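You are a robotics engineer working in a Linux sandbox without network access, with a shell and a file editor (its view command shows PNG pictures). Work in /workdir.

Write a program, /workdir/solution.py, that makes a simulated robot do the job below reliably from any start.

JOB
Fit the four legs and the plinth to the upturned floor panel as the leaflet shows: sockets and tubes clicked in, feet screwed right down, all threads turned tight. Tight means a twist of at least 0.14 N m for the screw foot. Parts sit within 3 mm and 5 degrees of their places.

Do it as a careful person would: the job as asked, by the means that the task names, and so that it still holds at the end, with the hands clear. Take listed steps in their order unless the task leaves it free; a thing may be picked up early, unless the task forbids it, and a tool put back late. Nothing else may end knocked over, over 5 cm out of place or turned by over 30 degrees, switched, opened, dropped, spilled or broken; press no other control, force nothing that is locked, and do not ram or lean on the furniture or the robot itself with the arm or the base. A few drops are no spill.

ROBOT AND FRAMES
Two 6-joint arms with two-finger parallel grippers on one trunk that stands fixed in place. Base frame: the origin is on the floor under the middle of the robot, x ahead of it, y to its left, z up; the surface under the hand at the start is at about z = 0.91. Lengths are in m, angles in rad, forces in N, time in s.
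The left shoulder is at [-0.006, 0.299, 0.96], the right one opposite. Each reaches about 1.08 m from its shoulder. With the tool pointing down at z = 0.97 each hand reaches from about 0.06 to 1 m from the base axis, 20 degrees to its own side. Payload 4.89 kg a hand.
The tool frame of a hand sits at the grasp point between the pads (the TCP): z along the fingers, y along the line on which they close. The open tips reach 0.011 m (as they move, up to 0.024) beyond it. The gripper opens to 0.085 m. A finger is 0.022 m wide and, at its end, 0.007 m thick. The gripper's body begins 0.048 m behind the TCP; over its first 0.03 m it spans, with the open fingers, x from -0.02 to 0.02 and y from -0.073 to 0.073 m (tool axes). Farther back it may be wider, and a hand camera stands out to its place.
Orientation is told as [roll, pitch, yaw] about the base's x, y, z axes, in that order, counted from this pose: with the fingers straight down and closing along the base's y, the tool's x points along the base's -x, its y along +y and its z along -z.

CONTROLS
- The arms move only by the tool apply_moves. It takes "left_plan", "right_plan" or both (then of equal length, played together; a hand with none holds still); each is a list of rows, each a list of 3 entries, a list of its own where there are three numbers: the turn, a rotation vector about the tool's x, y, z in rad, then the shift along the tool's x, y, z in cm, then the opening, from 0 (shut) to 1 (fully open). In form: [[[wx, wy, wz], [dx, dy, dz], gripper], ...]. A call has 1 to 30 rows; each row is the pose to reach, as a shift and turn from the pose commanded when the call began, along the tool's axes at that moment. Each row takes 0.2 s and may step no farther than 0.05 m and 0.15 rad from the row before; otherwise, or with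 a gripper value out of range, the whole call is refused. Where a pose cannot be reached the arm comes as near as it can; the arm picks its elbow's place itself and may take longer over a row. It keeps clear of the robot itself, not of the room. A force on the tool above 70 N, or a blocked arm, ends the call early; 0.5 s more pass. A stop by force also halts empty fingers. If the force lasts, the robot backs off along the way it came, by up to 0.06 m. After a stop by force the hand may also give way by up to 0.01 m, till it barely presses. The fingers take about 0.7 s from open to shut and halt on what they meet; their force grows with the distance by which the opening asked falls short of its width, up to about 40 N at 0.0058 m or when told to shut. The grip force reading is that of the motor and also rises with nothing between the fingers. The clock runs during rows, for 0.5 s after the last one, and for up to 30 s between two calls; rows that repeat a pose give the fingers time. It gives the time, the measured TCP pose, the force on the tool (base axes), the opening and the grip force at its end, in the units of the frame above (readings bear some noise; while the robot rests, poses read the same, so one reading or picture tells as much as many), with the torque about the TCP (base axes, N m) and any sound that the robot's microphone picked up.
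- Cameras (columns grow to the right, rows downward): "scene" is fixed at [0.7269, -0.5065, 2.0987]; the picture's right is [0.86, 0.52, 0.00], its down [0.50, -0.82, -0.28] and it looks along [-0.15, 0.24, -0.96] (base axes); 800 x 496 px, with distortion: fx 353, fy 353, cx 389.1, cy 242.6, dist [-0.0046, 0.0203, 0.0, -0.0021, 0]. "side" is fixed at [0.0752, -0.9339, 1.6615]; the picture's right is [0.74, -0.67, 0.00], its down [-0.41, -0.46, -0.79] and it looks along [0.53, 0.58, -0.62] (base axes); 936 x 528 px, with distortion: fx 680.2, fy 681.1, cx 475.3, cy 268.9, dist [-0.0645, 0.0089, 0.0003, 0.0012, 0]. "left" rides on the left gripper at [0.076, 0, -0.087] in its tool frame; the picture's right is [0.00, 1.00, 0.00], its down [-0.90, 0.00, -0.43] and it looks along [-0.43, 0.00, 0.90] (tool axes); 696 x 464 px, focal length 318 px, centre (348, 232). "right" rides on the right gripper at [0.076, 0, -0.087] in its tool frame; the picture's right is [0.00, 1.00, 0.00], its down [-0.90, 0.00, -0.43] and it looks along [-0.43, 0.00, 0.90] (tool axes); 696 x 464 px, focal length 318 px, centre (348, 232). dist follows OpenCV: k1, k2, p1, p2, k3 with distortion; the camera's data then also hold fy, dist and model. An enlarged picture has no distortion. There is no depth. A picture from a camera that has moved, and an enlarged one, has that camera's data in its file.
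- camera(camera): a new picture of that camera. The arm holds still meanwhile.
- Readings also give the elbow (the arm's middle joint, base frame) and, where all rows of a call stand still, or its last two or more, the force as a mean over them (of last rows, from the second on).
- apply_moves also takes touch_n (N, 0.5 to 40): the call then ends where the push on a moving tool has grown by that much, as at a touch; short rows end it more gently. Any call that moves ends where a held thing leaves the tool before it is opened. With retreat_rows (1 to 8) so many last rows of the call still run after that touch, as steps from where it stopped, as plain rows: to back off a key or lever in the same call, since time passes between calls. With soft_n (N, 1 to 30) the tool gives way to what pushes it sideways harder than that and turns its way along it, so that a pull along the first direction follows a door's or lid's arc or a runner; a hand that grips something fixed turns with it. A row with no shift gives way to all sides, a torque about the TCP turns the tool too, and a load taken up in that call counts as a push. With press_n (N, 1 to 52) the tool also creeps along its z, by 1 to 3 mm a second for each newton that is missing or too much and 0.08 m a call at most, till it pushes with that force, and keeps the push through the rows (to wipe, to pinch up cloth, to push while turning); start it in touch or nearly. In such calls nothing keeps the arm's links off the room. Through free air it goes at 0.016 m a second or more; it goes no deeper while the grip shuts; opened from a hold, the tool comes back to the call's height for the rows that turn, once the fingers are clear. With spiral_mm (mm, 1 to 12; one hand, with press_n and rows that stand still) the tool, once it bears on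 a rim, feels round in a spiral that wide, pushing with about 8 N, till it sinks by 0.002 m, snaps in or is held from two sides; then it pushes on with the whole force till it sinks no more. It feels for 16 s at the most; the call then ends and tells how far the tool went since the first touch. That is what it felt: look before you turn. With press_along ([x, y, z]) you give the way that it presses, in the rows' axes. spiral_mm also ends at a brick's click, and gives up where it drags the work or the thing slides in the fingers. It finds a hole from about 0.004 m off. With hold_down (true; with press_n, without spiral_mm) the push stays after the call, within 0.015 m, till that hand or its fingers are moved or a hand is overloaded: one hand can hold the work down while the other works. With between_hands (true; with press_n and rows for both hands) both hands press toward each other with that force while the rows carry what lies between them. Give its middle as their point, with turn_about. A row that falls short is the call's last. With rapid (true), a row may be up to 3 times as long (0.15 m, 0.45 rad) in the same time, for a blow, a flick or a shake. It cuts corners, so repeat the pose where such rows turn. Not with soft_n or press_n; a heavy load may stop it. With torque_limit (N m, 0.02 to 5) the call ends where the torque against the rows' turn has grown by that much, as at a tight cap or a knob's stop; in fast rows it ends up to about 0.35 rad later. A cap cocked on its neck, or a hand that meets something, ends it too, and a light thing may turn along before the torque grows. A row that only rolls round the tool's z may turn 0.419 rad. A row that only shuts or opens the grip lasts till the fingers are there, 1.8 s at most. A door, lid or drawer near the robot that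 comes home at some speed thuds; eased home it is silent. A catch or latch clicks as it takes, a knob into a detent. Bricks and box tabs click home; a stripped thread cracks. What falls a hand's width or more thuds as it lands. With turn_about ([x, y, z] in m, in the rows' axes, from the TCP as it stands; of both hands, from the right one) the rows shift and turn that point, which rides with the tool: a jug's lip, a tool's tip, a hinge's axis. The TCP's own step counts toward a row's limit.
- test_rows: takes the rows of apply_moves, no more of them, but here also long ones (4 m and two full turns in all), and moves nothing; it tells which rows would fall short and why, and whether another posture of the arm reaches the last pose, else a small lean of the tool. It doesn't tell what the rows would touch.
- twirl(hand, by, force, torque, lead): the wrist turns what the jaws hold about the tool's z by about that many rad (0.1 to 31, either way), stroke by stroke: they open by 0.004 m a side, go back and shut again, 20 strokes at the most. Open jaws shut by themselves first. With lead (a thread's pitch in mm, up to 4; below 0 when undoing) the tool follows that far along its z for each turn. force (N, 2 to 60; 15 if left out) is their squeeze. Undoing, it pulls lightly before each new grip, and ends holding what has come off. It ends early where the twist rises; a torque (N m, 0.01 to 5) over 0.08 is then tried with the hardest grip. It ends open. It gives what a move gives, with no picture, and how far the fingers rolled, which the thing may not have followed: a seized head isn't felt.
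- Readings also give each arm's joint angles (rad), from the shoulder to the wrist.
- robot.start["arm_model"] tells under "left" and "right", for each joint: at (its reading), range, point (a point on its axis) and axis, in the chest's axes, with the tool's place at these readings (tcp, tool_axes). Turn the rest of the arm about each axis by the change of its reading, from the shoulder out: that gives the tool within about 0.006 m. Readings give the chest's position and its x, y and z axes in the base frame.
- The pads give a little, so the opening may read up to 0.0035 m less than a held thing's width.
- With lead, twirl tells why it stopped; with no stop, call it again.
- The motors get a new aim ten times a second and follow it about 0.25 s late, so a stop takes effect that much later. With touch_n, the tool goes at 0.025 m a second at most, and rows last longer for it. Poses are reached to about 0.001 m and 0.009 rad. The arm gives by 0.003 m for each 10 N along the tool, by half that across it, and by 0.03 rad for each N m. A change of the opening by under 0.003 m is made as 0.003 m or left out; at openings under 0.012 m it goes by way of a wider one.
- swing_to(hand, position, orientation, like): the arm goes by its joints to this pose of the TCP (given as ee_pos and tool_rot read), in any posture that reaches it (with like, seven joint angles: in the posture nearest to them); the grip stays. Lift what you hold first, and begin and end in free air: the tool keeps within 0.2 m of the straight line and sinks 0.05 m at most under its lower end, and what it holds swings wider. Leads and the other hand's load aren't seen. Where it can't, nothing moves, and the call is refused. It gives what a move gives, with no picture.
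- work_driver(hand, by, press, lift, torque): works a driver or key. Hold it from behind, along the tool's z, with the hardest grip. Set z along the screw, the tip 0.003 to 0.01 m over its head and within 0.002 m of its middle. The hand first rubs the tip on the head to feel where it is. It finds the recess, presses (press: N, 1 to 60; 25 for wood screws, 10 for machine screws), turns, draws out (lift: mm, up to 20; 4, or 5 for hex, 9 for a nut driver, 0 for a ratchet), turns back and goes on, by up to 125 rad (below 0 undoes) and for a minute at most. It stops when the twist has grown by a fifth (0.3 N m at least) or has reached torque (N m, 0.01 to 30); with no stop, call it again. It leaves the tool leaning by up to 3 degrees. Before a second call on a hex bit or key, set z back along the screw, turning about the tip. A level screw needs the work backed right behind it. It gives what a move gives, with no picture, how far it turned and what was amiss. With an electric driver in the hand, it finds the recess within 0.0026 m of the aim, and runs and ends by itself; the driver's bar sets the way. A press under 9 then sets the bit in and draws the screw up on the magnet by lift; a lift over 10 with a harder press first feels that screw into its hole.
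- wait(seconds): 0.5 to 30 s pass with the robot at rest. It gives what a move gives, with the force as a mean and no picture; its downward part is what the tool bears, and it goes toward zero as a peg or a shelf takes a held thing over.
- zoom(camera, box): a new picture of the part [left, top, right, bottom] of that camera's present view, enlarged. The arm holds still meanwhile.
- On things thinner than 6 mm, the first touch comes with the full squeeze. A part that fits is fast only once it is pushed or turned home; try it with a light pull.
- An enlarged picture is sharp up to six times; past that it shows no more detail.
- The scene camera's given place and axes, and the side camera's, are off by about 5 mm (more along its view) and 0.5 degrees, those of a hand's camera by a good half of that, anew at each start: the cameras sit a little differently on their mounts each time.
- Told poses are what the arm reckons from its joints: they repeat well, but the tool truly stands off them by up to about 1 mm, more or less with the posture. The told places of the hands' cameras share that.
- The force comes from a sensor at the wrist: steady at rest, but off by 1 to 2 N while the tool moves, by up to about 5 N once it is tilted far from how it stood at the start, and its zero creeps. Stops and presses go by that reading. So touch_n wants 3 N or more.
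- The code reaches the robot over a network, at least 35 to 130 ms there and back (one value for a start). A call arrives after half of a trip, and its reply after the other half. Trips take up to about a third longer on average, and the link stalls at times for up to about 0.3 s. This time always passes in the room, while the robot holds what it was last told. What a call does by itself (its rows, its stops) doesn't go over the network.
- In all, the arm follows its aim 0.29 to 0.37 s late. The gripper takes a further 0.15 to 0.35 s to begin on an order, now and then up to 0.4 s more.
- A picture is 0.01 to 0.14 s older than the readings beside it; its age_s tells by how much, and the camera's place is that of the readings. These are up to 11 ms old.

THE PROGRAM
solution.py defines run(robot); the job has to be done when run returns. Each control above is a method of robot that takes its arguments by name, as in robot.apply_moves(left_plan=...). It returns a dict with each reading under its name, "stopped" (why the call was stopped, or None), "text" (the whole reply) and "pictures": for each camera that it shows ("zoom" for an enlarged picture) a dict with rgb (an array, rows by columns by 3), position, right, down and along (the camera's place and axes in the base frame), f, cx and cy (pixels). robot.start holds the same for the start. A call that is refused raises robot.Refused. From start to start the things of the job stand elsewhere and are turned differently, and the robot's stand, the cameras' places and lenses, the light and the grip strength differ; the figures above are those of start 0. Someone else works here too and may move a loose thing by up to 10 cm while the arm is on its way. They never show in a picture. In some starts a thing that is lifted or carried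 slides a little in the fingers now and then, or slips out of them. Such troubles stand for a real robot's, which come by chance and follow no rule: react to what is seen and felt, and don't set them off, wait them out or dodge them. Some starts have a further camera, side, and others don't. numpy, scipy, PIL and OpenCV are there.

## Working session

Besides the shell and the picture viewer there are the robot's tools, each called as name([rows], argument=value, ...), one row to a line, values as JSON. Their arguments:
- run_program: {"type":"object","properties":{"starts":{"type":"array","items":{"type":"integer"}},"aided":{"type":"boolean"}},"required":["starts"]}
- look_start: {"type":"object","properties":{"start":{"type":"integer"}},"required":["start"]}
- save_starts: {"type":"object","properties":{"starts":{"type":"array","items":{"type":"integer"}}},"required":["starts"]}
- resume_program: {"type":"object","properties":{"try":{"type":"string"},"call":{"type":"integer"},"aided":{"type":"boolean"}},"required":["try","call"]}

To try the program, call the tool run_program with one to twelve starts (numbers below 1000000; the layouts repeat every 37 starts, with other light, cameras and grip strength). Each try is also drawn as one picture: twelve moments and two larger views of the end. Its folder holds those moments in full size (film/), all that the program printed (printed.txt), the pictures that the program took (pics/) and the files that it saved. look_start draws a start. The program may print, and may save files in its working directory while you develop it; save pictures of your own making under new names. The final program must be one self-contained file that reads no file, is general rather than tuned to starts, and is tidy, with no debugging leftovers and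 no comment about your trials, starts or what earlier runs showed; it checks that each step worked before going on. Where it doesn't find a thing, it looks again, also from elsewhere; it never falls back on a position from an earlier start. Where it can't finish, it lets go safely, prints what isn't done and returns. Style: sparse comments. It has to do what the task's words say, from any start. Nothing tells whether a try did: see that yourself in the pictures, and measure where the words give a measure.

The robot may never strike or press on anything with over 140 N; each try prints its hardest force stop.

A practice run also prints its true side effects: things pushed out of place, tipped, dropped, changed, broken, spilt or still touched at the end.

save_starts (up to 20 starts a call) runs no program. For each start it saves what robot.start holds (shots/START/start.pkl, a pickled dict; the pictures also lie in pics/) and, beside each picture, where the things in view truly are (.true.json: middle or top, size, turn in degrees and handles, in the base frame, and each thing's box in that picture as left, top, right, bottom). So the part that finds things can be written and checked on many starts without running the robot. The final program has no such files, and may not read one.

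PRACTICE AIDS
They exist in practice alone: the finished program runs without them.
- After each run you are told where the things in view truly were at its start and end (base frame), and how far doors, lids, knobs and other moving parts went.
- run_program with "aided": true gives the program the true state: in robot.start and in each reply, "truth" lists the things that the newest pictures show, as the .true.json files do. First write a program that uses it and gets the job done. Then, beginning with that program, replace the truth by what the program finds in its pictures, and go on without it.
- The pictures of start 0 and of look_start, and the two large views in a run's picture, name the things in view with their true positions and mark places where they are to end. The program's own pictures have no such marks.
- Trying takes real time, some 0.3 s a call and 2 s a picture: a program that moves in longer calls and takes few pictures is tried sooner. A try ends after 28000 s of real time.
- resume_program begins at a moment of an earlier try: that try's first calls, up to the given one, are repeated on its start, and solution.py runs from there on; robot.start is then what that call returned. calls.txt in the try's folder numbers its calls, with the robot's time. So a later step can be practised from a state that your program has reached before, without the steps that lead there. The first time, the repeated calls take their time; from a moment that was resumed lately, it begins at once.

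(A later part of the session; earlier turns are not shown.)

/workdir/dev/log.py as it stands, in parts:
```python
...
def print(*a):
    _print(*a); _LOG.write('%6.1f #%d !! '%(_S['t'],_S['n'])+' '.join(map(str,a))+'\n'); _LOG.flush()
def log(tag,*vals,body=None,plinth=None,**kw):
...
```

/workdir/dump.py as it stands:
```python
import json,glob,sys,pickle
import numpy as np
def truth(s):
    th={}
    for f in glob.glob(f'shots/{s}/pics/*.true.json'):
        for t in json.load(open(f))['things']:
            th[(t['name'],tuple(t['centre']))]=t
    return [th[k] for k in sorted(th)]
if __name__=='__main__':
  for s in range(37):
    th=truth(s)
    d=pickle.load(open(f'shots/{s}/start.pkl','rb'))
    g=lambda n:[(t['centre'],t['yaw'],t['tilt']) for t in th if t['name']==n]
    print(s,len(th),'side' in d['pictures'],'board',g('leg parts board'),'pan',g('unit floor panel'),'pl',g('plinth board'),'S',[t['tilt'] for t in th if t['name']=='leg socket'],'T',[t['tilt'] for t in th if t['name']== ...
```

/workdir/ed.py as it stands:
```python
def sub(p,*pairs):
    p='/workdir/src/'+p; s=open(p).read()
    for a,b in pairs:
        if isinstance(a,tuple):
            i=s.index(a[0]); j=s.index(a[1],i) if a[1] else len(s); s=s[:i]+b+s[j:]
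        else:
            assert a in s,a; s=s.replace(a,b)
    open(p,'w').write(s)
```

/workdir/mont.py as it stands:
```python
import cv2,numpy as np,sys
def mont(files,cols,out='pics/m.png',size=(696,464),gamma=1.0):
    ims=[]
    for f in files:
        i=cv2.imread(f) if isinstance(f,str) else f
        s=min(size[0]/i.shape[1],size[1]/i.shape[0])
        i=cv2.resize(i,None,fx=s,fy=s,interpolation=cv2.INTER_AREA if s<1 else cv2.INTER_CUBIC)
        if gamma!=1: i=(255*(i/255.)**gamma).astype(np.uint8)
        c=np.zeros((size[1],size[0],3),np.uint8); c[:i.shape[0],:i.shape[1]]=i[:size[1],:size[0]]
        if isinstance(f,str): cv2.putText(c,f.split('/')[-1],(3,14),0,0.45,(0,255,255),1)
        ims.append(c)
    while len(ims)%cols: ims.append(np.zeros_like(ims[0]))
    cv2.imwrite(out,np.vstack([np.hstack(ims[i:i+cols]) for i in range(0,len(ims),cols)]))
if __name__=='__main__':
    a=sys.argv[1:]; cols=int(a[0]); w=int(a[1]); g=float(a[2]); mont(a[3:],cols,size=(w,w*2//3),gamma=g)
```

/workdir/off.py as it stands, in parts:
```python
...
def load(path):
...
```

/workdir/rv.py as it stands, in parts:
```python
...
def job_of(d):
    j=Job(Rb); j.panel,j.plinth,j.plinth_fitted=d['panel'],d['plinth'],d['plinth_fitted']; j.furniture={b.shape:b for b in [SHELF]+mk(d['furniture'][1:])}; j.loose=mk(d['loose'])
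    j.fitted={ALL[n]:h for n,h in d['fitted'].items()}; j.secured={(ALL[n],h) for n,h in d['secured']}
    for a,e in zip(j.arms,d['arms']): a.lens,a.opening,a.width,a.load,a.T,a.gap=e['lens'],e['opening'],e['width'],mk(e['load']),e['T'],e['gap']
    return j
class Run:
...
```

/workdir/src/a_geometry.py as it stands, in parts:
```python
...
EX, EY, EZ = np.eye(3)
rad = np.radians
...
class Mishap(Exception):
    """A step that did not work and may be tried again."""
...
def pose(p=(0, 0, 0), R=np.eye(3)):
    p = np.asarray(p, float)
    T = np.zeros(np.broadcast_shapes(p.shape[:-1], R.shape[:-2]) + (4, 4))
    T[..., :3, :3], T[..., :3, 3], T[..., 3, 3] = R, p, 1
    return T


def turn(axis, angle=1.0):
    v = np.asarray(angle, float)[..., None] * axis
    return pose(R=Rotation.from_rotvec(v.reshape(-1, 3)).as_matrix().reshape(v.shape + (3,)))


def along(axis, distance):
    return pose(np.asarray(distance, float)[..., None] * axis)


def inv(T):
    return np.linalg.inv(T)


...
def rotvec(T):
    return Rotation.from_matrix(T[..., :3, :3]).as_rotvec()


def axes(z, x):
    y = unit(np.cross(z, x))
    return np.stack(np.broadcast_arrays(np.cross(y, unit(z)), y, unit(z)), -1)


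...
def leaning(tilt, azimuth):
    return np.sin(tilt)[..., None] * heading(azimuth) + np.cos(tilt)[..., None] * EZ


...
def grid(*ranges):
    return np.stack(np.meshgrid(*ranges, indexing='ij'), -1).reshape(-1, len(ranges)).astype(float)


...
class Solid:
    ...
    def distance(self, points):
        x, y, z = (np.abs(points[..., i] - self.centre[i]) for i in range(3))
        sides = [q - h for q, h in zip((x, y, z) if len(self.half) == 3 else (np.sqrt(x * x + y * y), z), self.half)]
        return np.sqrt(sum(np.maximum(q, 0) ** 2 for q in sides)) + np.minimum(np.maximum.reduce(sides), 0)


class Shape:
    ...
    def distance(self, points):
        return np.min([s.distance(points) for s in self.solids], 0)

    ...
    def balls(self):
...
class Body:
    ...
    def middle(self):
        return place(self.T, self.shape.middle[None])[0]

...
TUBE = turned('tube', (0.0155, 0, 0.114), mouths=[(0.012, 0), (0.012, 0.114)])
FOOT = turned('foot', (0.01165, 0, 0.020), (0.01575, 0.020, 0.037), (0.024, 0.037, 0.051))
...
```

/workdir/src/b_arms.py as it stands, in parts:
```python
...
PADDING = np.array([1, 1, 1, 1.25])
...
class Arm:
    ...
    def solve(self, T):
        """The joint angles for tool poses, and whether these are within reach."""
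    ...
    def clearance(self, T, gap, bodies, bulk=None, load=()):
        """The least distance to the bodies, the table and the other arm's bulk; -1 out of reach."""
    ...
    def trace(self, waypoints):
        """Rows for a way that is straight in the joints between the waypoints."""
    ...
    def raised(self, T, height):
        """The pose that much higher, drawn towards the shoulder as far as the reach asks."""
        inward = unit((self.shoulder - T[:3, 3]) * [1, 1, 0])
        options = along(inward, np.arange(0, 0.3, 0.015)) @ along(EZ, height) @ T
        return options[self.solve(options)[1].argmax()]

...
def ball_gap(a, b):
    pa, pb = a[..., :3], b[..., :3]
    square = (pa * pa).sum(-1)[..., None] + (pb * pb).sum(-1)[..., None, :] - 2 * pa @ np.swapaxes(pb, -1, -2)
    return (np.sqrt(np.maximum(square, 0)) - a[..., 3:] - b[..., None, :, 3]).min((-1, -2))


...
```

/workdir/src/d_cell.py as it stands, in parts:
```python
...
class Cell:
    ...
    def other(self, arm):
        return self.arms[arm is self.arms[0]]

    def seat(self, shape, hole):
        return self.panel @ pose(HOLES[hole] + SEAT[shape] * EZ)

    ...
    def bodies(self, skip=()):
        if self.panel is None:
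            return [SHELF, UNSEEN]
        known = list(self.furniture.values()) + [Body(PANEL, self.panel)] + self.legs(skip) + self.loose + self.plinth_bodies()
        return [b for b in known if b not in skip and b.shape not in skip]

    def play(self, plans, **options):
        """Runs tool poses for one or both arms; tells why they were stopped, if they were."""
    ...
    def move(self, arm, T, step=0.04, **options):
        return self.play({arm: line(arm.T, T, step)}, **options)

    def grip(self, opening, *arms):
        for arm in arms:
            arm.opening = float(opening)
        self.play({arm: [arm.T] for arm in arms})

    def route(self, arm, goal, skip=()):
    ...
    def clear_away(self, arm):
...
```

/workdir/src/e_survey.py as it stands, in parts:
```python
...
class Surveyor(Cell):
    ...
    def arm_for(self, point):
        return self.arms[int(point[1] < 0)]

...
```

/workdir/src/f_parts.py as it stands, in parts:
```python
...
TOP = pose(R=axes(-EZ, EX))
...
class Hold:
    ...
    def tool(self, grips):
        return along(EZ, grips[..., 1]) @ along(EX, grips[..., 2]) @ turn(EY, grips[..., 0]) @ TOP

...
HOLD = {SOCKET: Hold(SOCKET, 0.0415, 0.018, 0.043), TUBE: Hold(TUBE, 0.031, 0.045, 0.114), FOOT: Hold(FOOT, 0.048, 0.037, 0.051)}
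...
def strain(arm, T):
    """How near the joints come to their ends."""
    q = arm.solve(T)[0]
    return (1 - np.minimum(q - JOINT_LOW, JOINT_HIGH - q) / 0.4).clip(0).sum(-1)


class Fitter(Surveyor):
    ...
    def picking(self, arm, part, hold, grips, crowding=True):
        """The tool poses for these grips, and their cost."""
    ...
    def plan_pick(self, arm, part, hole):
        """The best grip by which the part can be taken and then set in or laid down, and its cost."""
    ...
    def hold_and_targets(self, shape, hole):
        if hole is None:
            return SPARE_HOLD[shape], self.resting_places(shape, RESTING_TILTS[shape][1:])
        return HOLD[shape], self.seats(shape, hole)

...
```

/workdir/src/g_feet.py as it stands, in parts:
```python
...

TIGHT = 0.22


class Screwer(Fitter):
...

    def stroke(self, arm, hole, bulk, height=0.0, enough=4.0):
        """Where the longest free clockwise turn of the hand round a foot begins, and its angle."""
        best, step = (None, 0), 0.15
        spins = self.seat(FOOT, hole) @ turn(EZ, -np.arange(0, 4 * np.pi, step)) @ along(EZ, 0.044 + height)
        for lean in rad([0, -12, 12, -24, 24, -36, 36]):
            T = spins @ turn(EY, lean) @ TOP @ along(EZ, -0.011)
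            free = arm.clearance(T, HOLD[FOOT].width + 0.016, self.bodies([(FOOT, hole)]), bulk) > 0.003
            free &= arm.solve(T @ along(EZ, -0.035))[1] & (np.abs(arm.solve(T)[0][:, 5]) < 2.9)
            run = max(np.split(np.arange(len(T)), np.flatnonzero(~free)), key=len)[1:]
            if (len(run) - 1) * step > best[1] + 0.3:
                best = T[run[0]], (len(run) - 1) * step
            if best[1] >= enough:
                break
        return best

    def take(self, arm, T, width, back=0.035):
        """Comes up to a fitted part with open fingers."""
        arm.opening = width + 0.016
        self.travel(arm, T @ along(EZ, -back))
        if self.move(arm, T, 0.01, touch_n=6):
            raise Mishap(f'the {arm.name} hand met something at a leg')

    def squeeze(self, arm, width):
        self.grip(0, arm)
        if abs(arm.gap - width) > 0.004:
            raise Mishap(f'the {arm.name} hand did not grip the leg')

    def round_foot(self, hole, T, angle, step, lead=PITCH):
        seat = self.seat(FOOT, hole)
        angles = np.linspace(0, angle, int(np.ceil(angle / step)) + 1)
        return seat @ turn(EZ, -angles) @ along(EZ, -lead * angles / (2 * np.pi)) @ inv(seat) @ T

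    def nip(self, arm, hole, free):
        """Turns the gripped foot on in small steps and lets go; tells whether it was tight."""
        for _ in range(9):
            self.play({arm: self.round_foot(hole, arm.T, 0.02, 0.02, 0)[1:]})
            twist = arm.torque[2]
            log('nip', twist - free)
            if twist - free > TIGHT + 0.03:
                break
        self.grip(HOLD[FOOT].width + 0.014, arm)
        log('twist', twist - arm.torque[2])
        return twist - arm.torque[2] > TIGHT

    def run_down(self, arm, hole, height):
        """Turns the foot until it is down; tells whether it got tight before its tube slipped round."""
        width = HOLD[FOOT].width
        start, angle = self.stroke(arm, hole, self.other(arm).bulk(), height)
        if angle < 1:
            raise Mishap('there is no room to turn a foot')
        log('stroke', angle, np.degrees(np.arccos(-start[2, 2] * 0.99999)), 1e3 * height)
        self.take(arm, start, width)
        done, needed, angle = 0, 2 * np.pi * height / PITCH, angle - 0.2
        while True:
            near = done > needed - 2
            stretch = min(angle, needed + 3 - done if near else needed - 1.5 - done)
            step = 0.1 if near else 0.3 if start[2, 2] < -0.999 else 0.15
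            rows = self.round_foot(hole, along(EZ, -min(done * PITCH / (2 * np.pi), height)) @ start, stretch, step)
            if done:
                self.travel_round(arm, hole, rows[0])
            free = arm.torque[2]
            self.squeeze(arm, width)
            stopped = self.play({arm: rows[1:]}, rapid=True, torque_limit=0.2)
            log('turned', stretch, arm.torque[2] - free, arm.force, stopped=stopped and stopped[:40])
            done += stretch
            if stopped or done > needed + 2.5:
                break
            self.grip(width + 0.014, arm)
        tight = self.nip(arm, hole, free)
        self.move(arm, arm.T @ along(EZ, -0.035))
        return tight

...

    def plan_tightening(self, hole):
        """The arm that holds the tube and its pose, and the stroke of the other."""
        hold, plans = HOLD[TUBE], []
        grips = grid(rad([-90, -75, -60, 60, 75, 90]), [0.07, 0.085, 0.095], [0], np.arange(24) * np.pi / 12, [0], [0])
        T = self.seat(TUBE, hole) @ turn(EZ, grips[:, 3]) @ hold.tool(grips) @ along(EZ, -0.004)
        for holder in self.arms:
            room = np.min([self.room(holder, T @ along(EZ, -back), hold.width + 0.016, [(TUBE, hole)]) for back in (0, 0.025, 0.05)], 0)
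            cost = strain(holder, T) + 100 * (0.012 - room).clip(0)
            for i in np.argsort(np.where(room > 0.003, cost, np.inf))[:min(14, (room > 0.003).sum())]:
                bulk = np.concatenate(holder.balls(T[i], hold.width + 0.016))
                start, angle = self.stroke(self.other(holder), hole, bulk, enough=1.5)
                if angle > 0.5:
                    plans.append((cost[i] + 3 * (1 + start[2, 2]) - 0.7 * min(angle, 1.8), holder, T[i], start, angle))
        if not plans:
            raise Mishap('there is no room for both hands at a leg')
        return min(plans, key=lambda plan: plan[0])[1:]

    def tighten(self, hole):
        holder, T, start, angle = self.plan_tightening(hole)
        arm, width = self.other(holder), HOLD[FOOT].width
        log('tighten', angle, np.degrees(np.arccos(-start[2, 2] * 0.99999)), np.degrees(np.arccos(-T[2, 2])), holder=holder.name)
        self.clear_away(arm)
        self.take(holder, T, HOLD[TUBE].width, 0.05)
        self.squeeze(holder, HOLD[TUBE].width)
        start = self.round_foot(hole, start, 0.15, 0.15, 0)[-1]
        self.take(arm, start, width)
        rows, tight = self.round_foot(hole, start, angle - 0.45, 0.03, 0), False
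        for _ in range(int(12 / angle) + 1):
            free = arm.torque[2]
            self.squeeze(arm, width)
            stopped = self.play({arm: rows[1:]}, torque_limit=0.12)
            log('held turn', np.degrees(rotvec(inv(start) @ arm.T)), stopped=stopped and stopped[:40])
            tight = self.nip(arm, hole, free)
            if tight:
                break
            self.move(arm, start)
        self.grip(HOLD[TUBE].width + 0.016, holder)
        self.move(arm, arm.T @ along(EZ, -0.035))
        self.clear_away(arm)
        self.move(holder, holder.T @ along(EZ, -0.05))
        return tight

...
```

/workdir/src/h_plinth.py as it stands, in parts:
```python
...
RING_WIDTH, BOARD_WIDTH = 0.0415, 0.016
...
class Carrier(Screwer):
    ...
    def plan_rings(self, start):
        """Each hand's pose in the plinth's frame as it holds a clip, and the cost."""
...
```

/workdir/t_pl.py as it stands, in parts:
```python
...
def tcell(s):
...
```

```bash
cd /workdir && cat > t_tight3.py <<'E'
from t_pl import *
s,h=28,1
j,pa,pl=tcell(s); j.plinth_fitted=True; j.fitted[FOOT]={0,1,2,3}; j.loose=[]
hold=HOLD[TUBE]; a=j.arms[0]
for lean in (50,60,70,80):
  for az in (-50,-40,-30,-20,-10):
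    z=leaning(np.array(np.pi-rad(lean)),np.array(rad(az)))
    T=pose(j.seat(TUBE,h)[:3,3]+.095*EZ,axes(z,-EZ))@along(EZ,-.008)
    q,w=a.solve(T); hand,links=a.balls(T,.045); b=np.r_[hand,links]
    d=sorted((round(1e3*(x.distance(b[:,:3])-b[:,3]).min()),x.shape.name,int((x.distance(b[:,:3])-b[:,3]).argmin())-len(hand)) for x in j.bodies([(TUBE,h)]))
    print(lean,az,q.round(2),w,d[:2],round(1e3*float(a.clearance(T,.045,[],None))))
E
python3 t_tight3.py
```

```text
50 -50 [ 0.55  1.14  0.47  2.46  1.32 -0.21] True [(-14, 'foot', 18), (6, 'foot', -19)] 30
50 -40 [ 0.59  1.14  0.48  2.48  1.48 -0.07] True [(-17, 'foot', 15), (6, 'foot', -21)] 30
50 -30 [0.63 1.16 0.42 2.46 1.65 0.07] True [(-17, 'foot', 15), (6, 'foot', -19)] 30
50 -20 [0.66 1.23 0.28 2.36 1.81 0.21] True [(-14, 'foot', 14), (1, 'tube', -3)] 30
50 -10 [0.7  1.37 0.   2.17 1.96 0.36] False [(-20, 'tube', -3), (-16, 'foot', -1)] -1000
60 -50 [ 0.54  1.11  0.64  2.77  1.28 -0.17] True [(-54, 'foot', 18), (-29, 'tube', 18)] 30
60 -40 [ 0.58  1.11  0.65  2.8   1.47 -0.06] True [(-53, 'foot', 17), (-30, 'tube', 17)] 30
60 -30 [0.63 1.13 0.6  2.78 1.66 0.05] True [(-55, 'foot', 15), (-32, 'tube', 15)] 30
60 -20 [0.67 1.19 0.49 2.7  1.85 0.17] True [(-37, 'foot', 16), (-20, 'tube', 16)] 30
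60 -10 [0.71 1.3  0.25 2.53 2.03 0.29] True [(-19, 'tube', -3), (-18, 'foot', -8)] 30
70 -50 [ 0.53  1.14  0.7   3.05  1.25 -0.12] True [(-55, 'tube', 18), (-44, 'foot', 18)] 30
70 -40 [ 0.58  1.14  0.71  3.07  1.46 -0.04] True [(-59, 'tube', 17), (-43, 'foot', 17)] 30
70 -30 [0.63 1.16 0.66 3.04 1.67 0.04] True [(-58, 'tube', 16), (-45, 'foot', 15)] 30
70 -20 [0.68 1.22 0.55 2.97 1.88 0.12] True [(-24, 'tube', 16), (-20, 'foot', 16)] 30
70 -10 [0.72 1.33 0.31 2.81 2.08 0.21] True [(-42, 'foot', -8), (-15, 'tube', -3)] 30
80 -50 [ 0.53  1.22  0.68  3.28  1.23 -0.06] True [(-49, 'tube', 18), (-36, 'socket', 18)] -1
80 -40 [ 0.58  1.21  0.69  3.3   1.45 -0.02] True [(-56, 'tube', 17), (-37, 'socket', 17)] -2
80 -30 [0.63 1.24 0.64 3.27 1.68 0.02] True [(-53, 'tube', 16), (-39, 'socket', 15)] -2
80 -20 [0.68 1.3  0.5  3.19 1.9  0.06] True [(-19, 'socket', 16), (-17, 'tube', 16)] -1
80 -10 [0.73 1.47 0.16 2.99 2.12 0.11] True [(-37, 'foot', -8), (-33, 'tube', -8)] -1
```

```bash
cd /workdir && python3 - <<'E'
import pickle
d=pickle.load(open('shots/0/start.pkl','rb'))
for jn in d['arm_model']['right']['joints'] if isinstance(d['arm_model']['right'],dict) and 'joints' in d['arm_model']['right'] else d['arm_model']['right']: print(jn)
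E
grep -h "would meet" runs/*/log.txt | cut -c1-220 | head -8
cat > t_tight4.py <<'E'
from t_pl import *
import sys,time,off
import solution_ns as S
E
sed -n 1,12p off.py
```

```text
at
range
point
axis
slides
tcp
tool_axes
 225.6 #112 p37 TEXT left hand out of reach, approached as far as the arm can: row 3 (row 3: the arm would meet the other arm; short by 0.016 m and 0.017 rad)
 226.7 #113 p37 TEXT left hand out of reach, approached as far as the arm can: row 1 (row 1: the arm would meet the other arm; short by 0.046 m and 0.14 rad)
 227.7 #114 p37 TEXT left hand out of reach, approached as far as the arm can: row 1 (row 1: the arm would meet the other arm; short by 0.046 m and 0.14 rad)
 228.7 #115 p37 TEXT left hand out of reach, approached as far as the arm can: row 1 (row 1: the arm would meet the other arm; short by 0.007 m and 0.0 rad)
 232.8 #117 p37 TEXT right hand out of reach, approached as far as the arm can: row 1 (row 1: the arm would meet the other arm; short by 0.022 m and 0.052 rad)
 233.8 #118 p37 TEXT right hand out of reach, approached as far as the arm can: row 1 (row 1: the arm would meet the other arm; short by 0.044 m and 0.105 rad)
 234.7 #119 p37 TEXT right hand out of reach, approached as far as the arm can: row 1 (row 1: the arm would meet the other arm; short by 0.044 m and 0.105 rad)
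 235.7 #120 p37 TEXT left hand out of reach, approached as far as the arm can: row 1 (row 1: the arm would meet the other arm; short by 0.008 m and 0.0 rad)
# offline helpers: load src, collected data
import glob,pickle,time,numpy as np,cv2
for f in sorted(glob.glob('/workdir/src/*.py')): exec(compile(open(f).read(),f,'exec'),globals())
from mont import mont
class FA:
    def __init__(s,name,lens): s.name=name; s.lens=lens; s.gap=0.085
def load(path):
    d=pickle.load(open(path,'rb')); arms={n:FA(n,l) for n,l in d['lens'].items()}
    pics=[]; th={}
    for e in d['log']:
        a=arms.get(e['cam'])
        if a: a.gap=e['gap']
```

```bash
cd /workdir && python3 - <<'E'
import pickle
d=pickle.load(open('shots/0/start.pkl','rb'))
print(d['arm_model']['right']['range'])
E
cat > t_tight4.py <<'E'
from t_pl import *
import sys,time
def search(j,h,pad):
    hold=HOLD[TUBE]; step=.1; leans=rad([0,-12,12,-24,24,-36,36,-48,48,-60,60]); best=[]
    grips = grid(rad([-90, -80,-70, -60, 60,70, 80, 90]), [0.042,0.089, 0.097], [0], np.arange(36) * np.pi / 18, [0], [0])
    T = j.seat(TUBE, h) @ turn(EZ, grips[:, 3]) @ hold.tool(grips) @ along(EZ, -.011)
    for holder in j.arms:
        arm=j.other(holder)
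        S=j.seat(FOOT,h)@turn(EZ,-np.arange(0,2*np.pi,step))@along(EZ,.044)@(turn(EY,leans)@TOP@along(EZ,-.011))[:,None]
        free=arm.clearance(S,.062,j.bodies([(FOOT,h)]))>.003
        free&=arm.solve(S@along(EZ,-.035))[1]&(np.abs(arm.solve(S)[0][...,5])<2.9)
        B=np.concatenate(arm.balls(S[free],.062),1); B=B[:,B[0,:,3]>.005]
        room = np.min([j.room(holder, T @ along(EZ, -back), hold.width + 0.014, [(TUBE, h)]) for back in (0, 0.025, 0.05)], 0)
        for i in np.flatnonzero(room>.003):
            bulk=np.concatenate(holder.balls(T[i],.045)); bulk=bulk[bulk[:,3]>.005]
            g=np.full(free.shape,-1.); g[free]=ball_gap(B*[1,1,1,pad],bulk[None]*[1,1,1,pad])
            m=np.min([np.roll(g,-k,1) for k in range(6)],0); l,sp=np.unravel_index(m.argmax(),m.shape)
            best.append((round(1e3*m.max()),holder.name[0],round(np.degrees(grips[i,0])),round(np.degrees(np.arctan2(T[i,1,2],T[i,0,2]))),float(grips[i,1]),round(1e3*room[i]),'turner',round(np.degrees(leans[l])),round(np.degrees(np.arctan2(S[l,sp,1,2],S[l,sp,0,2])))))
    return sorted(best)[::-1]
for s,h in ((2,0),(2,1),(28,0),(28,1),(11,0),(4,1),(24,0),(29,0)):
    j,pa,pl=tcell(s); j.plinth_fitted=True; j.fitted[FOOT]={0,1,2,3}; j.loose=[]
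    b=search(j,h,1.25); print(s,h,b[:2],[x for x in b if x[4]>.05][:2],flush=True)
E
python3 t_tight4.py
```

```text
[[-2.96706, 2.96706], [-1.65806, 1.95477], [0.0, 0.0], [0.03491, 2.86234], [-1.15192, 4.76475], [-2.96706, 2.96706], [-3.05433, 3.05433]]
2 0 [(47, 'l', 70, -80, 0.089, 5, 'turner', 36, 106), (47, 'l', -70, -80, 0.042, 4, 'turner', -48, 108)] [(47, 'l', 70, -80, 0.089, 5, 'turner', 36, 106), (45, 'l', -70, -80, 0.089, 5, 'turner', -48, 108)]
2 1 [(43, 'r', 70, 80, 0.089, 5, 'turner', -48, -74), (43, 'r', -70, 80, 0.089, 5, 'turner', -48, -74)] [(43, 'r', 70, 80, 0.089, 5, 'turner', -48, -74), (43, 'r', -70, 80, 0.089, 5, 'turner', -48, -74)]
28 0 [(43, 'l', 70, -80, 0.089, 5, 'turner', 36, 100), (43, 'l', -70, -80, 0.089, 5, 'turner', -48, 102)] [(43, 'l', 70, -80, 0.089, 5, 'turner', 36, 100), (43, 'l', -70, -80, 0.089, 5, 'turner', -48, 102)]
28 1 [(25, 'r', 70, 80, 0.089, 5, 'turner', 48, -32), (17, 'r', 70, 80, 0.097, 6, 'turner', 48, -32)] [(25, 'r', 70, 80, 0.089, 5, 'turner', 48, -32), (17, 'r', 70, 80, 0.097, 6, 'turner', 48, -32)]
11 0 [(39, 'l', 70, -80, 0.089, 5, 'turner', -48, 96), (39, 'l', -70, -80, 0.089, 5, 'turner', -48, 96)] [(39, 'l', 70, -80, 0.089, 5, 'turner', -48, 96), (39, 'l', -70, -80, 0.089, 5, 'turner', -48, 96)]
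4 1 [(52, 'r', 70, 79, 0.089, 5, 'turner', -36, -87), (52, 'r', 70, 69, 0.089, 5, 'turner', 36, -96)] [(52, 'r', 70, 79, 0.089, 5, 'turner', -36, -87), (52, 'r', 70, 69, 0.089, 5, 'turner', 36, -96)]
24 0 [(51, 'l', 70, -80, 0.089, 5, 'turner', -36, 114), (51, 'l', -70, -80, 0.042, 4, 'turner', -48, 114)] [(51, 'l', 70, -80, 0.089, 5, 'turner', -36, 114), (49, 'l', 70, -70, 0.089, 5, 'turner', -36, 119)]
29 0 [(44, 'l', 70, -50, 0.089, 5, 'turner', 0, 0), (37, 'l', 70, -50, 0.097, 6, 'turner', 0, 0)] [(44, 'l', 70, -50, 0.089, 5, 'turner', 0, 0), (37, 'l', 70, -50, 0.097, 6, 'turner', 0, 0)]
```

```bash
cd /workdir && python3 - <<'E'
from ed import sub
sub('g_feet.py',
("TIGHT = 0.22\n","TIGHT = 0.22\nFOOT_LEANS, SPIN_STEP, NIP_STEPS = rad([0, -12, 12, -24, 24, -36, 36, -48, 48]), np.pi / 32, 7\n"),
(("    def stroke(self","    def take(self"),'''    def foot_grips(self, arm, hole, bulk=None, height=0.0):
        """Tool poses round a foot, by lean and clockwise spin, and which of them are free."""
        spins = self.seat(FOOT, hole) @ turn(EZ, -np.arange(64) * SPIN_STEP) @ along(EZ, 0.044 + height)
        T = spins @ (turn(EY, FOOT_LEANS) @ TOP @ along(EZ, -0.011))[:, None]
        free = arm.clearance(T, HOLD[FOOT].width + 0.016, self.bodies([(FOOT, hole)]), bulk) > 0.003
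        return T, free & arm.solve(T @ along(EZ, -0.035))[1] & (np.abs(arm.solve(T)[0][..., 5]) < 2.9)

    def stroke(self, arm, hole, height):
        """Where a long free turn of the hand round a foot begins, and its angle."""
        T, free = self.foot_grips(arm, hole, self.other(arm).bulk(), height)
        angles = (np.cumprod([np.roll(free, -k, 1) for k in range(64)], 0).sum(0) - 2) * SPIN_STEP
        best = np.unravel_index((angles - 2.5 * np.abs(FOOT_LEANS)[:, None]).argmax(), free.shape)
        return np.roll(T, -1, 1)[best], angles[best]

'''),
("self.stroke(arm, hole, self.other(arm).bulk(), height)","self.stroke(arm, hole, height)"),
("""    def nip(self, arm, hole, free):""","""    def twist(self, arm, hole):
        return (arm.torque + np.cross((arm.T - self.seat(FOOT, hole))[:3, 3], arm.force))[2]

    def nip(self, arm, hole, free):"""),
("twist = arm.torque[2]\n","twist = self.twist(arm, hole)\n"),
("""        log('twist', twist - arm.torque[2])
        return twist - arm.torque[2] > TIGHT""","""        log('twist', twist - self.twist(arm, hole))
        return twist - self.twist(arm, hole) > TIGHT"""),
("""            free = arm.torque[2]
            self.squeeze(arm, width)
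            stopped = self.play({arm: rows[1:]}, rapid""","""            free = self.twist(arm, hole)
            self.squeeze(arm, width)
            stopped = self.play({arm: rows[1:]}, rapid"""),
(("    def plan_tightening(self","        self.grip(HOLD[TUBE].width + 0.016, holder)"),'''    def plan_tightening(self, hole):
        """The arm that holds the tube and its pose, and where the other's short stroke begins."""
        hold, plans = HOLD[TUBE], []
        grips = grid(rad([-90, -80, -70, -60, 60, 70, 80, 90]), [0.072, 0.089, 0.097], [0], np.arange(36) * np.pi / 18, [0], [0])
        T = self.seat(TUBE, hole) @ turn(EZ, grips[:, 3]) @ hold.tool(grips) @ along(EZ, -0.009)
        for holder in self.arms:
            arm = self.other(holder)
            strokes, free = self.foot_grips(arm, hole)
            balls = np.concatenate(arm.balls(strokes[free], HOLD[FOOT].width + 0.016), 1)
            balls = balls[:, balls[..., 3].max(0, initial=0) > 0.005] * PADDING
            effort = np.where(free, strain(arm, strokes) + 1.5 * np.abs(FOOT_LEANS)[:, None], np.inf)
            room = np.min([self.room(holder, T @ along(EZ, -back), hold.width + 0.016, [(TUBE, hole)]) for back in (0, 0.025, 0.05)], 0)
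            cost = np.where(room > 0.003, strain(holder, T) + 100 * (0.009 - room).clip(0), np.inf)
            for i in np.flatnonzero(cost < np.inf) if free.any() else ():
                gaps = ball_gap(balls, np.concatenate(holder.balls(T[i], hold.width + 0.016))[None] * PADDING)
                total = effort.copy()
                total[free] += np.where(gaps > 0.008, 100 * (0.03 - gaps).clip(0), np.inf)
                total = np.max([np.roll(total, -k, 1) for k in range(NIP_STEPS)], 0)
                plans.append((cost[i] + total.min(), holder, T[i], strokes[np.unravel_index(total.argmin(), free.shape)]))
        plans = [plan for plan in plans if plan[0] < np.inf]
        if not plans:
            raise Mishap('there is no room for both hands at a leg')
        return min(plans, key=lambda plan: plan[0])[1:]

    def tighten(self, hole):
        holder, T, start = self.plan_tightening(hole)
        arm, width = self.other(holder), HOLD[FOOT].width
        log('tighten', np.degrees(np.arccos(-start[2, 2] * 0.99999)), np.degrees(np.arccos(-T[2, 2])), holder=holder.name)
        self.clear_away(arm)
        self.take(holder, T, HOLD[TUBE].width, 0.05)
        self.squeeze(holder, HOLD[TUBE].width)
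        self.take(arm, start, width)
        rows, tight = self.round_foot(hole, start, 0.4, 0.03, 0), False
        for _ in range(16):
            free = self.twist(arm, hole)
            self.squeeze(arm, width)
            stopped = self.play({arm: rows[1:]}, torque_limit=0.12)
            log('held turn', np.degrees(rotvec(inv(start) @ arm.T)), stopped=stopped and stopped[:40])
            tight = self.nip(arm, hole, free)
            if tight:
                break
            self.move(arm, start)
'''))
E
cat > t_tight.py <<'E'
from t_pl import *
import sys,time
for s in map(int,sys.argv[1:]):
    j,pa,pl=tcell(s); j.plinth_fitted=True; j.fitted[FOOT]={0,1,2,3}; j.loose=[]; out=[]; t=time.time()
    for h in range(4):
        tl=lambda T:round(np.degrees(np.arccos(-T[2,2]*.99999)))
        try:
            holder,T,start=j.plan_tightening(h); r='%s%d,%d'%(holder.name[0],tl(T),tl(start))
        except Mishap: r='NONE'
        arm=j.arm_for(j.seat(FOOT,h)[:3,3]); st,an=j.stroke(arm,h,.009)
        r+='/%.1f,%d'%(an,tl(st))
        out.append(r)
    print(s,*out,round(time.time()-t),flush=True)
E
export OMP_NUM_THREADS=1 OPENBLAS_NUM_THREADS=1
(timeout 570 python3 t_tight.py 0 2 5 11 20 24 28 > /tmp/a.txt &  timeout 570 python3 t_tight.py 1 7 10 15 23 26 29 > /tmp/b.txt; wait); sort -n /tmp/a.txt /tmp/b.txt
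python3 - <<'E'
from dump import truth
import numpy as np
for s in range(37):
    T=truth(s); f=[(t['name'].split()[0][:4],*np.round(t['centre'][:2],2).tolist(),t['tilt']) for t in T if any(k in t['name'] for k in('foot','socket','tube')) and np.hypot(t['centre'][0]-.06,abs(t['centre'][1])-.42)>.84]
    if f: print(s,f)
E
```

```text
0 l70,0/5.6,0 r70,12/5.6,0 l90,0/5.6,0 l60,0/5.6,0 34
1 l70,24/5.6,0 r70,24/5.6,0 l90,0/5.6,0 l60,0/5.6,0 31
2 l70,24/5.6,0 r70,48/5.7,0 l90,0/5.6,0 l60,0/5.6,0 22
5 l70,0/5.6,0 r60,36/5.6,0 l90,0/5.6,0 l60,0/5.6,0 28
7 l70,0/5.6,0 r70,24/5.6,0 l90,0/5.6,0 l60,0/5.6,0 30
10 l70,24/5.6,0 r70,24/5.6,0 l90,0/5.6,0 l60,0/5.6,0 31
11 l70,36/2.5,24 r70,48/2.8,12 l60,0/5.6,0 l60,0/5.6,0 20
15 l70,24/5.6,0 r70,48/5.6,0 l90,0/5.6,0 l60,0/5.6,0 27
20 l70,12/2.7,12 r70,48/5.6,0 l60,0/5.6,0 l60,0/5.6,0 25
23 l70,12/2.5,12 r70,48/5.6,0 l60,0/5.6,0 l60,0/5.6,0 25
24 l70,24/5.6,0 r70,0/5.6,0 l90,0/5.6,0 l60,0/5.6,0 35
26 l70,36/2.1,12 r70,48/5.6,0 l60,0/5.6,0 l60,0/5.6,0 19
28 l70,24/2.2,24 NONE/5.6,0 l60,0/5.6,0 l60,0/5.6,0 18
29 l70,0/5.6,0 l70,0/5.6,0 l60,24/5.6,0 l90,0/5.7,0 22
2 [('scre', 0.92, 0.23, 0)]
11 [('scre', 0.92, -0.31, 0), ('scre', 0.93, 0.36, 0), ('scre', 1.03, 0.23, 180)]
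15 [('scre', 0.9, -0.44, 0), ('scre', 0.91, 0.28, 0)]
17 [('scre', 0.93, 0.33, 81)]
20 [('scre', 0.9, -0.56, 0), ('scre', 0.92, 0.21, 71)]
23 [('scre', 0.93, 0.17, 70)]
26 [('scre', 0.98, -0.38, 83), ('scre', 0.98, 0.21, 71)]
28 [('scre', 0.86, 0.11, 0), ('scre', 0.9, -0.57, 71), ('scre', 1.0, 0.23, 71)]
30 [('scre', 0.89, 0.3, 70)]
34 [('scre', 0.93, 0.24, 71)]
```

```bash
cd /workdir && python3 - <<'E'
from ed import sub
sub('g_feet.py',
("np.pi / 32, 7\n","np.pi / 32, 6\n"),
("@ along(EZ, -0.009)\n","@ along(EZ, -0.011)\n"),
("start, 0.4, 0.03, 0)","start, 0.3, 0.03, 0)"),
("        hold, plans = HOLD[TUBE], []\n","        hold, best = HOLD[TUBE], (np.inf,)\n"),
("""            for i in np.flatnonzero(cost < np.inf) if free.any() else ():
""","""            for i in np.argsort(cost):
                if cost[i] + effort.min() >= best[0] - 0.1:
                    break
"""),
(("                plans.append((cost[i] + total.min()","    def tighten(self"),'''                if cost[i] + total.min() < best[0]:
                    best = cost[i] + total.min(), holder, T[i], strokes[np.unravel_index(total.argmin(), free.shape)]
        if best[0] == np.inf:
            raise Mishap('there is no room for both hands at a leg')
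        return best[1:]

'''))
E
export OMP_NUM_THREADS=1 OPENBLAS_NUM_THREADS=1
python3 t_tight.py 0 28 11; awk '$2>"#463"' runs/020_start28/log.txt | sed -n '1,400p' | grep -v " nip \| panel \| press " | tail -42 | cut -c1-170
```

```text
0 l70,0/5.6,0 r70,12/5.6,0 l90,0/5.6,0 l80,0/5.6,0 1
28 l70,24/2.2,24 r70,48/5.6,0 l70,0/5.6,0 l70,0/5.6,0 1
11 l70,36/2.5,24 r70,48/2.8,12 l70,0/5.6,0 l70,0/5.6,0 1
1284.4 #592 p146 target 0.7 [0.81, -0.0, -0.62] PERR [-1.6, 0.2]
1284.4 #592 p146 stroke 5.7 0.26 0.0
1293.0 #596 p146 turned 3.0 -0.1 [1.0, -0.5, 1.1] stopped=stopped in row 3 (right hand): the torqu
1302.9 #606 p146 twist 0.06
1310.7 #611 p148 target 0.74 [0.95, -0.06, -0.6] PERR [-1.5, 0.1]
1310.7 #611 !! Trying again: there is no room for both hands at a leg.
1316.5 #615 p150 target 0.66 [1.01, -0.12, -0.26] PERR [-2.2, 0.2]
1316.5 #615 p150 stroke 5.7 0.26 0.0
1325.0 #619 p150 turned 3.0 -0.16 [0.7, 0.5, 1.6] stopped=stopped in row 3 (right hand): the torqu
1334.8 #629 p150 twist 0.08
1343.0 #634 p152 target 0.71 [0.59, -0.12, -0.51] PERR [-1.4, 0.1]
1343.0 #634 !! Trying again: there is no room for both hands at a leg.
1348.5 #638 p154 target 0.72 [0.68, 0.0, -0.59] PERR [-1.4, 0.1]
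1348.5 #638 p154 stroke 5.7 0.26 0.0
1357.3 #642 p154 turned 3.0 -0.17 [1.9, 0.7, 1.4] stopped=stopped in row 2 (right hand): the torqu
1367.1 #652 p154 twist 0.06
1375.0 #657 p156 target 0.7 [1.1, 0.09, -0.89] PERR [-1.7, 0.2]
1375.0 #657 !! Trying again: there is no room for both hands at a leg.
1380.6 #661 p158 target 0.74 [1.0, -0.11, -0.71] PERR [-1.6, 0.1]
1380.6 #661 p158 stroke 5.7 0.26 0.0
1389.1 #665 p158 turned 3.0 -0.15 [2.9, 0.4, 1.6] stopped=stopped in row 3 (right hand): the torqu
1398.9 #675 p158 twist 0.07
1406.7 #680 p160 target 0.7 [0.67, -0.09, -0.53] PERR [-1.3, -0.1]
1406.7 #680 !! Trying again: there is no room for both hands at a leg.
1412.5 #684 p162 target 0.7 [0.65, -0.1, -0.26] PERR [-1.5, 0.1]
1412.5 #684 p162 stroke 5.7 0.26 0.0
1421.1 #688 p162 turned 3.0 -0.13 [0.8, 0.2, 1.1] stopped=stopped in row 3 (right hand): the torqu
1430.9 #698 p162 twist 0.1
1439.0 #703 p164 target 0.68 [0.76, -0.06, -0.74] PERR [-1.8, 0.0]
1439.0 #703 !! Trying again: there is no room for both hands at a leg.
1444.8 #707 p166 target 0.73 [0.93, -0.04, -0.55] PERR [-1.6, 0.2]
1444.8 #707 p166 stroke 5.7 0.26 0.0
1453.4 #711 p166 turned 3.0 -0.16 [0.9, 0.5, 1.5] stopped=stopped in row 3 (right hand): the torqu
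1463.3 #721 p166 twist 0.05
1471.0 #726 p168 target 0.72 [0.79, 0.02, -0.78] PERR [-1.4, -0.0]
1471.0 #726 !! Trying again: there is no room for both hands at a leg.
1471.0 #726 !! Traceback (most recent call last):
    try: _run(_Rb(robot))
    self.persist(lambda: self.advance(shape), lambda: all((shape, h) in self.secured for h in range(len(HOLES))), 10)
    raise Mishap('too many tries')
<run_path>.Mishap: too many tries
1471.0 #726 !! end t=1471 calls 726 pics 168 cpu 91
```

```bash
cd /workdir && grep -n "cannot be gripped" -B3 runs/020_start28/log.txt | cut -c1-170 | head -14; cat > t_far.py <<'E'
from rv import *
import sys
r=Run('020_start28'); n=[int(l.split()[1][1:]) for l in open(r.dir+'/log.txt') if 'cannot be gripped' in l][0]
j=job_of(r.states[n])
for b in j.loose:
    print(b.middle.round(3),b.T[:3,2].round(2))
    for a in j.arms:
        for hole in (0,1,2,3,None):
            g,c=j.plan_pick(a,b,hole)
            if c<np.inf:
                T=j.picking(a,b,j.hold_and_targets(FOOT,hole)[0],g[None],crowding=False)[0][0]
                print('  ',a.name,hole,round(c,1),T[:3,2].round(2),np.degrees(g[0]).round())
E
python3 t_far.py
```

```text
151-1058.7 #463 p125 panel 0.7 [0.14, 1.01] PERR [-1.6, 0.7]
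152-1058.7 #463 p125 plinth on 0.71 [1.2, -0.4, -3.7] [0.21, 0.27, 0.13] 2.58 ERR [0.4, 1.1, -3.4] yaw -89.8/-90.0 tilt 0
153-1072.2 #468 p127 inspect foot 0.88 [0.73, -0.09, -0.25] ERR [-0.7, -0.1, -0.4] tilt 0.2/0
154:1072.2 #468 !! Trying again: a foot cannot be gripped as it lies.
[0.862 0.11  0.944] [ 0. -0.  1.]
   left 2 0.6 [-0.  0. -1.] 0.0
   right 0 1.1 [ 0.48  0.05 -0.88] 29.0
   right 1 1.1 [ 0.48  0.05 -0.88] 29.0
   right 2 1.1 [ 0.48  0.05 -0.88] 29.0
   right 3 1.1 [ 0.48  0.05 -0.88] 29.0
[ 0.804 -0.569  0.932] [ 0.   -0.99  0.1 ]
   right 0 1.2 [ 0.    0.38 -0.92] 62.0
   right 1 1.3 [-0.    0.09 -1.  ] 79.0
   right 2 1.2 [-0.    0.09 -1.  ] 79.0
   right 3 1.1 [-0.    0.09 -1.  ] 79.0
   right None 1.4 [ 0.01 -0.11 -0.99] -90.0
[ 0.904 -0.574  0.928] [ 0.01 -0.96  0.29]
   right 0 1.2 [ 0.04  0.22 -0.98] 60.0
   right 1 1.2 [ 0.   -0.02 -1.  ] 74.0
   right 2 1.2 [ 0.   -0.04 -1.  ] 75.0
   right 3 1.1 [ 0.   -0.04 -1.  ] 75.0
   right None 1.5 [-0.01 -0.11 -0.99] 79.0
[1.001 0.23  0.928] [ 0.92 -0.15  0.37]
   left None 1.7 [ 0.34 -0.04 -0.94] 88.0
```

```bash
cd /workdir && awk '{n=substr($2,2)+0} n>=316' runs/020_start0/log.txt | head -24 | cut -c1-170; echo; awk '{n=substr($2,2)+0} n>=222' runs/020_start3/log.txt | head -32 | cut -c1-170
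```

```text
 668.9 #316 p98 in hand 0.7 [1.51, -1.17, 0.04] [-0.23, 0.04, 0.6] ERR [-0.2, -1.1, 0.4] tilt 0.9/1
 668.9 #316 p98 panel 0.86 [-0.11, -0.27] PERR [-1.4, -0.3]
 668.9 #316 p98 target 0.68 [1.75, -0.6, -1.39] PERR [-1.5, -0.6]
 674.4 #318 p98 lowered 4 [-0.13, 0.05, 2.76] [0.6, 0.0, 1.6]
 675.6 #319 p98 press 32 [-2.4, 1.0, 19.0] 1027.7
 676.7 #320 p98 TEXT heard: snap
 676.7 #320 p98 press 48 [-1.4, 0.0, 32.2] 1026.3 sounds=heard: snap
 691.0 #328 p100 panel 0.54 [-2.2, -3.9] PERR [-8.9, 1.9]
 712.5 #338 p104 plinth 0.59 [0.82, -0.03, 0.92] [-0.2, 0.4, 7.1] ERR [-0.5, -0.1, -1.0] yaw -82.9/-83.0 tilt 0
 728.1 #344 p106 standing 0.6 [0.85, 1.73, -0.48] [0.51, 0.53, -0.43] ERR [1.1, 0.9, -1.8] yaw -83.4/-83.0 tilt 0
 733.4 #346 p106 gripped [42.2, 41.4] [-0.6, -1.1, -1.6] [-1.9, -1.0, -2.0]
 737.4 #349 p108 hangs 0.69 [-0.9, -0.2, -3.4] [-0.05, -0.42, 0.04] ERR [0.2, 0.6, -4.2] yaw -89.4/-89.0 tilt 0
 737.4 #349 p108 top 0.25 [1.98, -1.12]
 737.4 #349 p108 top 0.27 [1.98, -0.03]
 740.5 #351 p108 slid 60.6 [-0.6, -1.5, -5.0] [-1.3, 2.4, -5.7]
 742.2 #352 p108 slid 55.8 [-0.3, -5.8, -3.1] [-2.2, 3.4, -4.4]
 743.3 #355 p110 hangs 0.67 [-0.53, 1.17, -0.85] [-0.01, 0.06, -0.35] ERR [0.6, 0.8, -3.9] yaw -89.7/-89.0 tilt 1
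 743.3 #355 p110 top 0.27 [2.74, -0.62]
 743.3 #355 p110 top 0.26 [2.33, -0.68]
 746.0 #357 p110 slid 63.3 [-1.1, -4.2, -4.6] [-0.8, 2.4, -5.4]
 748.0 #358 p110 slid 54.8 [-1.4, -5.9, -1.5] [-0.4, 5.1, -4.4]
 749.1 #361 p112 hangs 0.67 [-0.04, -0.23, 0.27] [-0.01, 0.42, -0.07] ERR [0.1, 1.5, -3.9] yaw -89.5/-89.0 tilt 1
 749.1 #361 p112 top 0.25 [2.42, -0.53]
 749.1 #361 p112 top 0.26 [2.64, 0.53]

 458.0 #222 p61 in hand 0.76 [-1.04, 0.15, 1.34] [0.02, 1.11, -0.02] ERR [-0.2, 0.0, 1.3] tilt 1.3/1
 458.0 #222 p61 panel 0.88 [-0.38, -1.42] PERR [-0.5, -0.4]
 458.0 #222 p61 target 0.78 [1.79, 0.88, -1.17] PERR [-0.9, -1.8]
 463.3 #224 p61 lowered 4 [-0.3, 0.1, 3.5] [0.5, -0.1, 1.1]
 464.4 #225 p61 press 32 [-0.7, 0.0, 16.6] 1052.9
 465.4 #226 p61 TEXT heard: snap
 465.4 #226 p61 press 48 [-1.9, 1.7, 28.6] 1051.0 sounds=heard: snap
 475.1 #233 p63 panel 0.72 [0.39, -0.84] PERR [-2.4, -0.8]
 495.7 #243 p67 plinth 0.53 [0.9, 0.1, 0.92] [-1.4, 0.2, -177.5] ERR [-1.4, -1.5, -0.5] yaw -267.5/93.0 tilt 0
 495.7 #243 p67 turn left 20.0 [0.0, -0.0, 0.0] [-0.07, 0.1] 48
 506.2 #246 p68 standing 0.6 [-1.46, 1.4, 0.52] [-0.0, 0.0, -0.08] ERR [-2.8, -0.1, 0.0] yaw -267.6/93.0 tilt 0
 511.6 #249 p68 pinched 16.0 [1.4, -0.1, -0.6] [-0.03, -0.15, -0.05]
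 513.8 #250 p68 lifted [0.4, -0.2, -7.2] [-0.04, 0.04, -0.03]
 523.8 #252 p68 turned [-0.5, 0.7, -6.7] [-0.08, -0.04, -0.03]
 527.1 #254 p68 stood [-0.15, -0.28, 0.24] [-0.9, 0.1, -5.9] [0.18, -0.04, -0.03]
 537.9 #261 p70 panel 0.73 [3.5, -0.6] PERR [-5.1, -1.7]
 557.0 #271 p74 plinth 0.6 [0.57, 0.08, 0.94] [0.0, 0.3, -6.1] ERR [0.0, -1.0, -1.4] yaw -96.1/-96.0 tilt 0
 579.0 #280 p76 standing 0.58 [1.96, 0.24, 0.78] [-0.08, 0.27, -0.03] ERR [2.3, -0.8, -0.7] yaw -96.1/-96.0 tilt 0
 579.0 #280 !! Trying again: a move was refused: row 1 steps farther than a row can; nothing moved.
 585.3 #285 p78 panel 0.7 [1.89, -2.08] PERR [-1.6, 0.7]
 607.1 #296 p82 plinth 0.61 [0.57, 0.08, 0.94] [0.0, 0.3, -6.1] ERR [0.2, -1.1, -1.4] yaw -96.1/-96.0 tilt 0
 628.1 #305 p84 standing 0.58 [1.71, -0.14, 0.68] [-0.09, 0.32, -0.06] ERR [2.3, -1.2, -0.9] yaw -96.2/-96.0 tilt 0
 628.1 #305 !! Trying again: a move was refused: row 1 steps farther than a row can; nothing moved.
 633.6 #310 p86 panel 0.71 [2.95, -0.14] PERR [-2.7, -1.4]
 653.5 #321 p90 plinth 0.6 [0.57, 0.08, 0.94] [-0.0, 0.3, -6.2] ERR [0.2, -1.0, -1.3] yaw -96.2/-96.0 tilt 0
 675.4 #330 p92 standing 0.58 [1.74, -0.21, 0.52] [-0.07, 0.24, -0.06] ERR [2.3, -1.2, -1.0] yaw -96.2/-96.0 tilt 0
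 675.4 #330 !! Trying again: a move was refused: row 1 steps farther than a row can; nothing moved.
 681.7 #335 p94 panel 0.71 [6.1, -2.9] PERR [-5.7, 1.5]
 702.8 #346 p98 plinth 0.61 [0.57, 0.08, 0.94] [0.0, 0.4, -6.2] ERR [0.3, -0.9, -1.6] yaw -96.2/-96.0 tilt 0
 724.6 #355 p100 standing 0.58 [1.89, -0.04, 0.83] [-0.08, 0.28, -0.05] ERR [2.5, -0.9, -0.9] yaw -96.2/-96.0 tilt 0
 724.6 #355 !! Trying again: a move was refused: row 1 steps farther than a row can; nothing moved.
 731.7 #360 p102 panel 0.68 [0.2, -3.2] PERR [0.4, 1.6]
```

```bash
cd /workdir && cat > t_tr.py <<'E'
from rv import *
r=Run('020_start3')
for n in range(271,280): 
    j=job_of(r.states[n]); print(n,[a.T[:3,3].round(2).tolist() for a in j.arms])
j=job_of(r.states[271]); L,R=j.arms
g,c=j.plan_rings(j.plinth); print(c,[(G[:3,2]).round(2) for G in g.values()])
for first,second in((L,R),(R,L)):
    for a in j.arms: a.T=a.rest; a.opening=a.gap=RING_WIDTH+.018
    first.T=j.plinth@g[first]@along(EZ,-.05)
    goal=j.plinth@g[second]@along(EZ,-.05)
    print(second.name,j.route(second,goal) is not None, second.clearance(goal,second.gap,j.bodies(),first.bulk()),second.clearance(goal,second.gap,[],first.bulk()), second.solve(goal)[0].round(2))
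    T=second.trace([second.T,second.raised(second.T,.11),second.raised(goal,.11),goal])
    print((1e3*second.clearance(T,second.gap,[],first.bulk())).round()[::2],(1e3*second.clearance(T,second.gap,j.bodies())).round()[::2])
E
python3 t_tr.py
```

```text
271 [[0.36, 0.56, 1.26], [0.64, -0.07, 1.25]]
272 [[0.36, 0.56, 1.26], [0.36, -0.56, 1.26]]
273 [[0.57, 0.22, 1.06], [0.36, -0.56, 1.26]]
274 [[0.56, 0.19, 1.05], [0.36, -0.56, 1.26]]
275 [[0.38, 0.56, 1.25], [0.36, -0.56, 1.26]]
276 [[0.36, 0.56, 1.26], [0.36, -0.56, 1.26]]
277 [[0.36, 0.56, 1.26], [0.54, -0.07, 1.1]]
278 [[0.36, 0.56, 1.26], [0.52, -0.04, 1.04]]
279 [[0.36, 0.56, 1.26], [0.52, -0.04, 1.04]]
1.1822823462790144 [array([ 0.51,  0.29, -0.81]), array([ 0.71, -0.23, -0.67])]
right False -0.009216099953502224 -0.009216099953502224 [ 0.74  0.25  1.88  2.53  2.32 -2.14]
[ 30.  30.  30.  30.  30.  30.  30.  30.  30.  30.  30.  30.  30.  30.
  30.  30.  30.  30.  30.  30.  30.  30.  30.   1. -16. -16.  -9.] [30. 30. 30. 30. 30. 30. 30. 30. 30. 30. 30. 30. 30. 30. 30. 30. 30. 30.
 30. 30. 30. 30. 30. 30. 30. 30. 27.]
left True -0.009216099953502224 -0.009216099953502224 [ 0.37  0.03  2.03  2.52  2.   -2.46]
[30. 30. 30. 30. 30. 30. 30. 30. 30. 30. 30. 30. 30. 30. 30. 30. 30. 30.
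 30. 30. 30. 30. 30. 30. 13. -5. -9.] [30. 30. 30. 30. 30. 30. 30. 30. 30. 30. 30. 30. 30. 30. 30. 30. 30. 30.
 30. 30. 30. 30. 30. 30. 30. 30. 14.]
```

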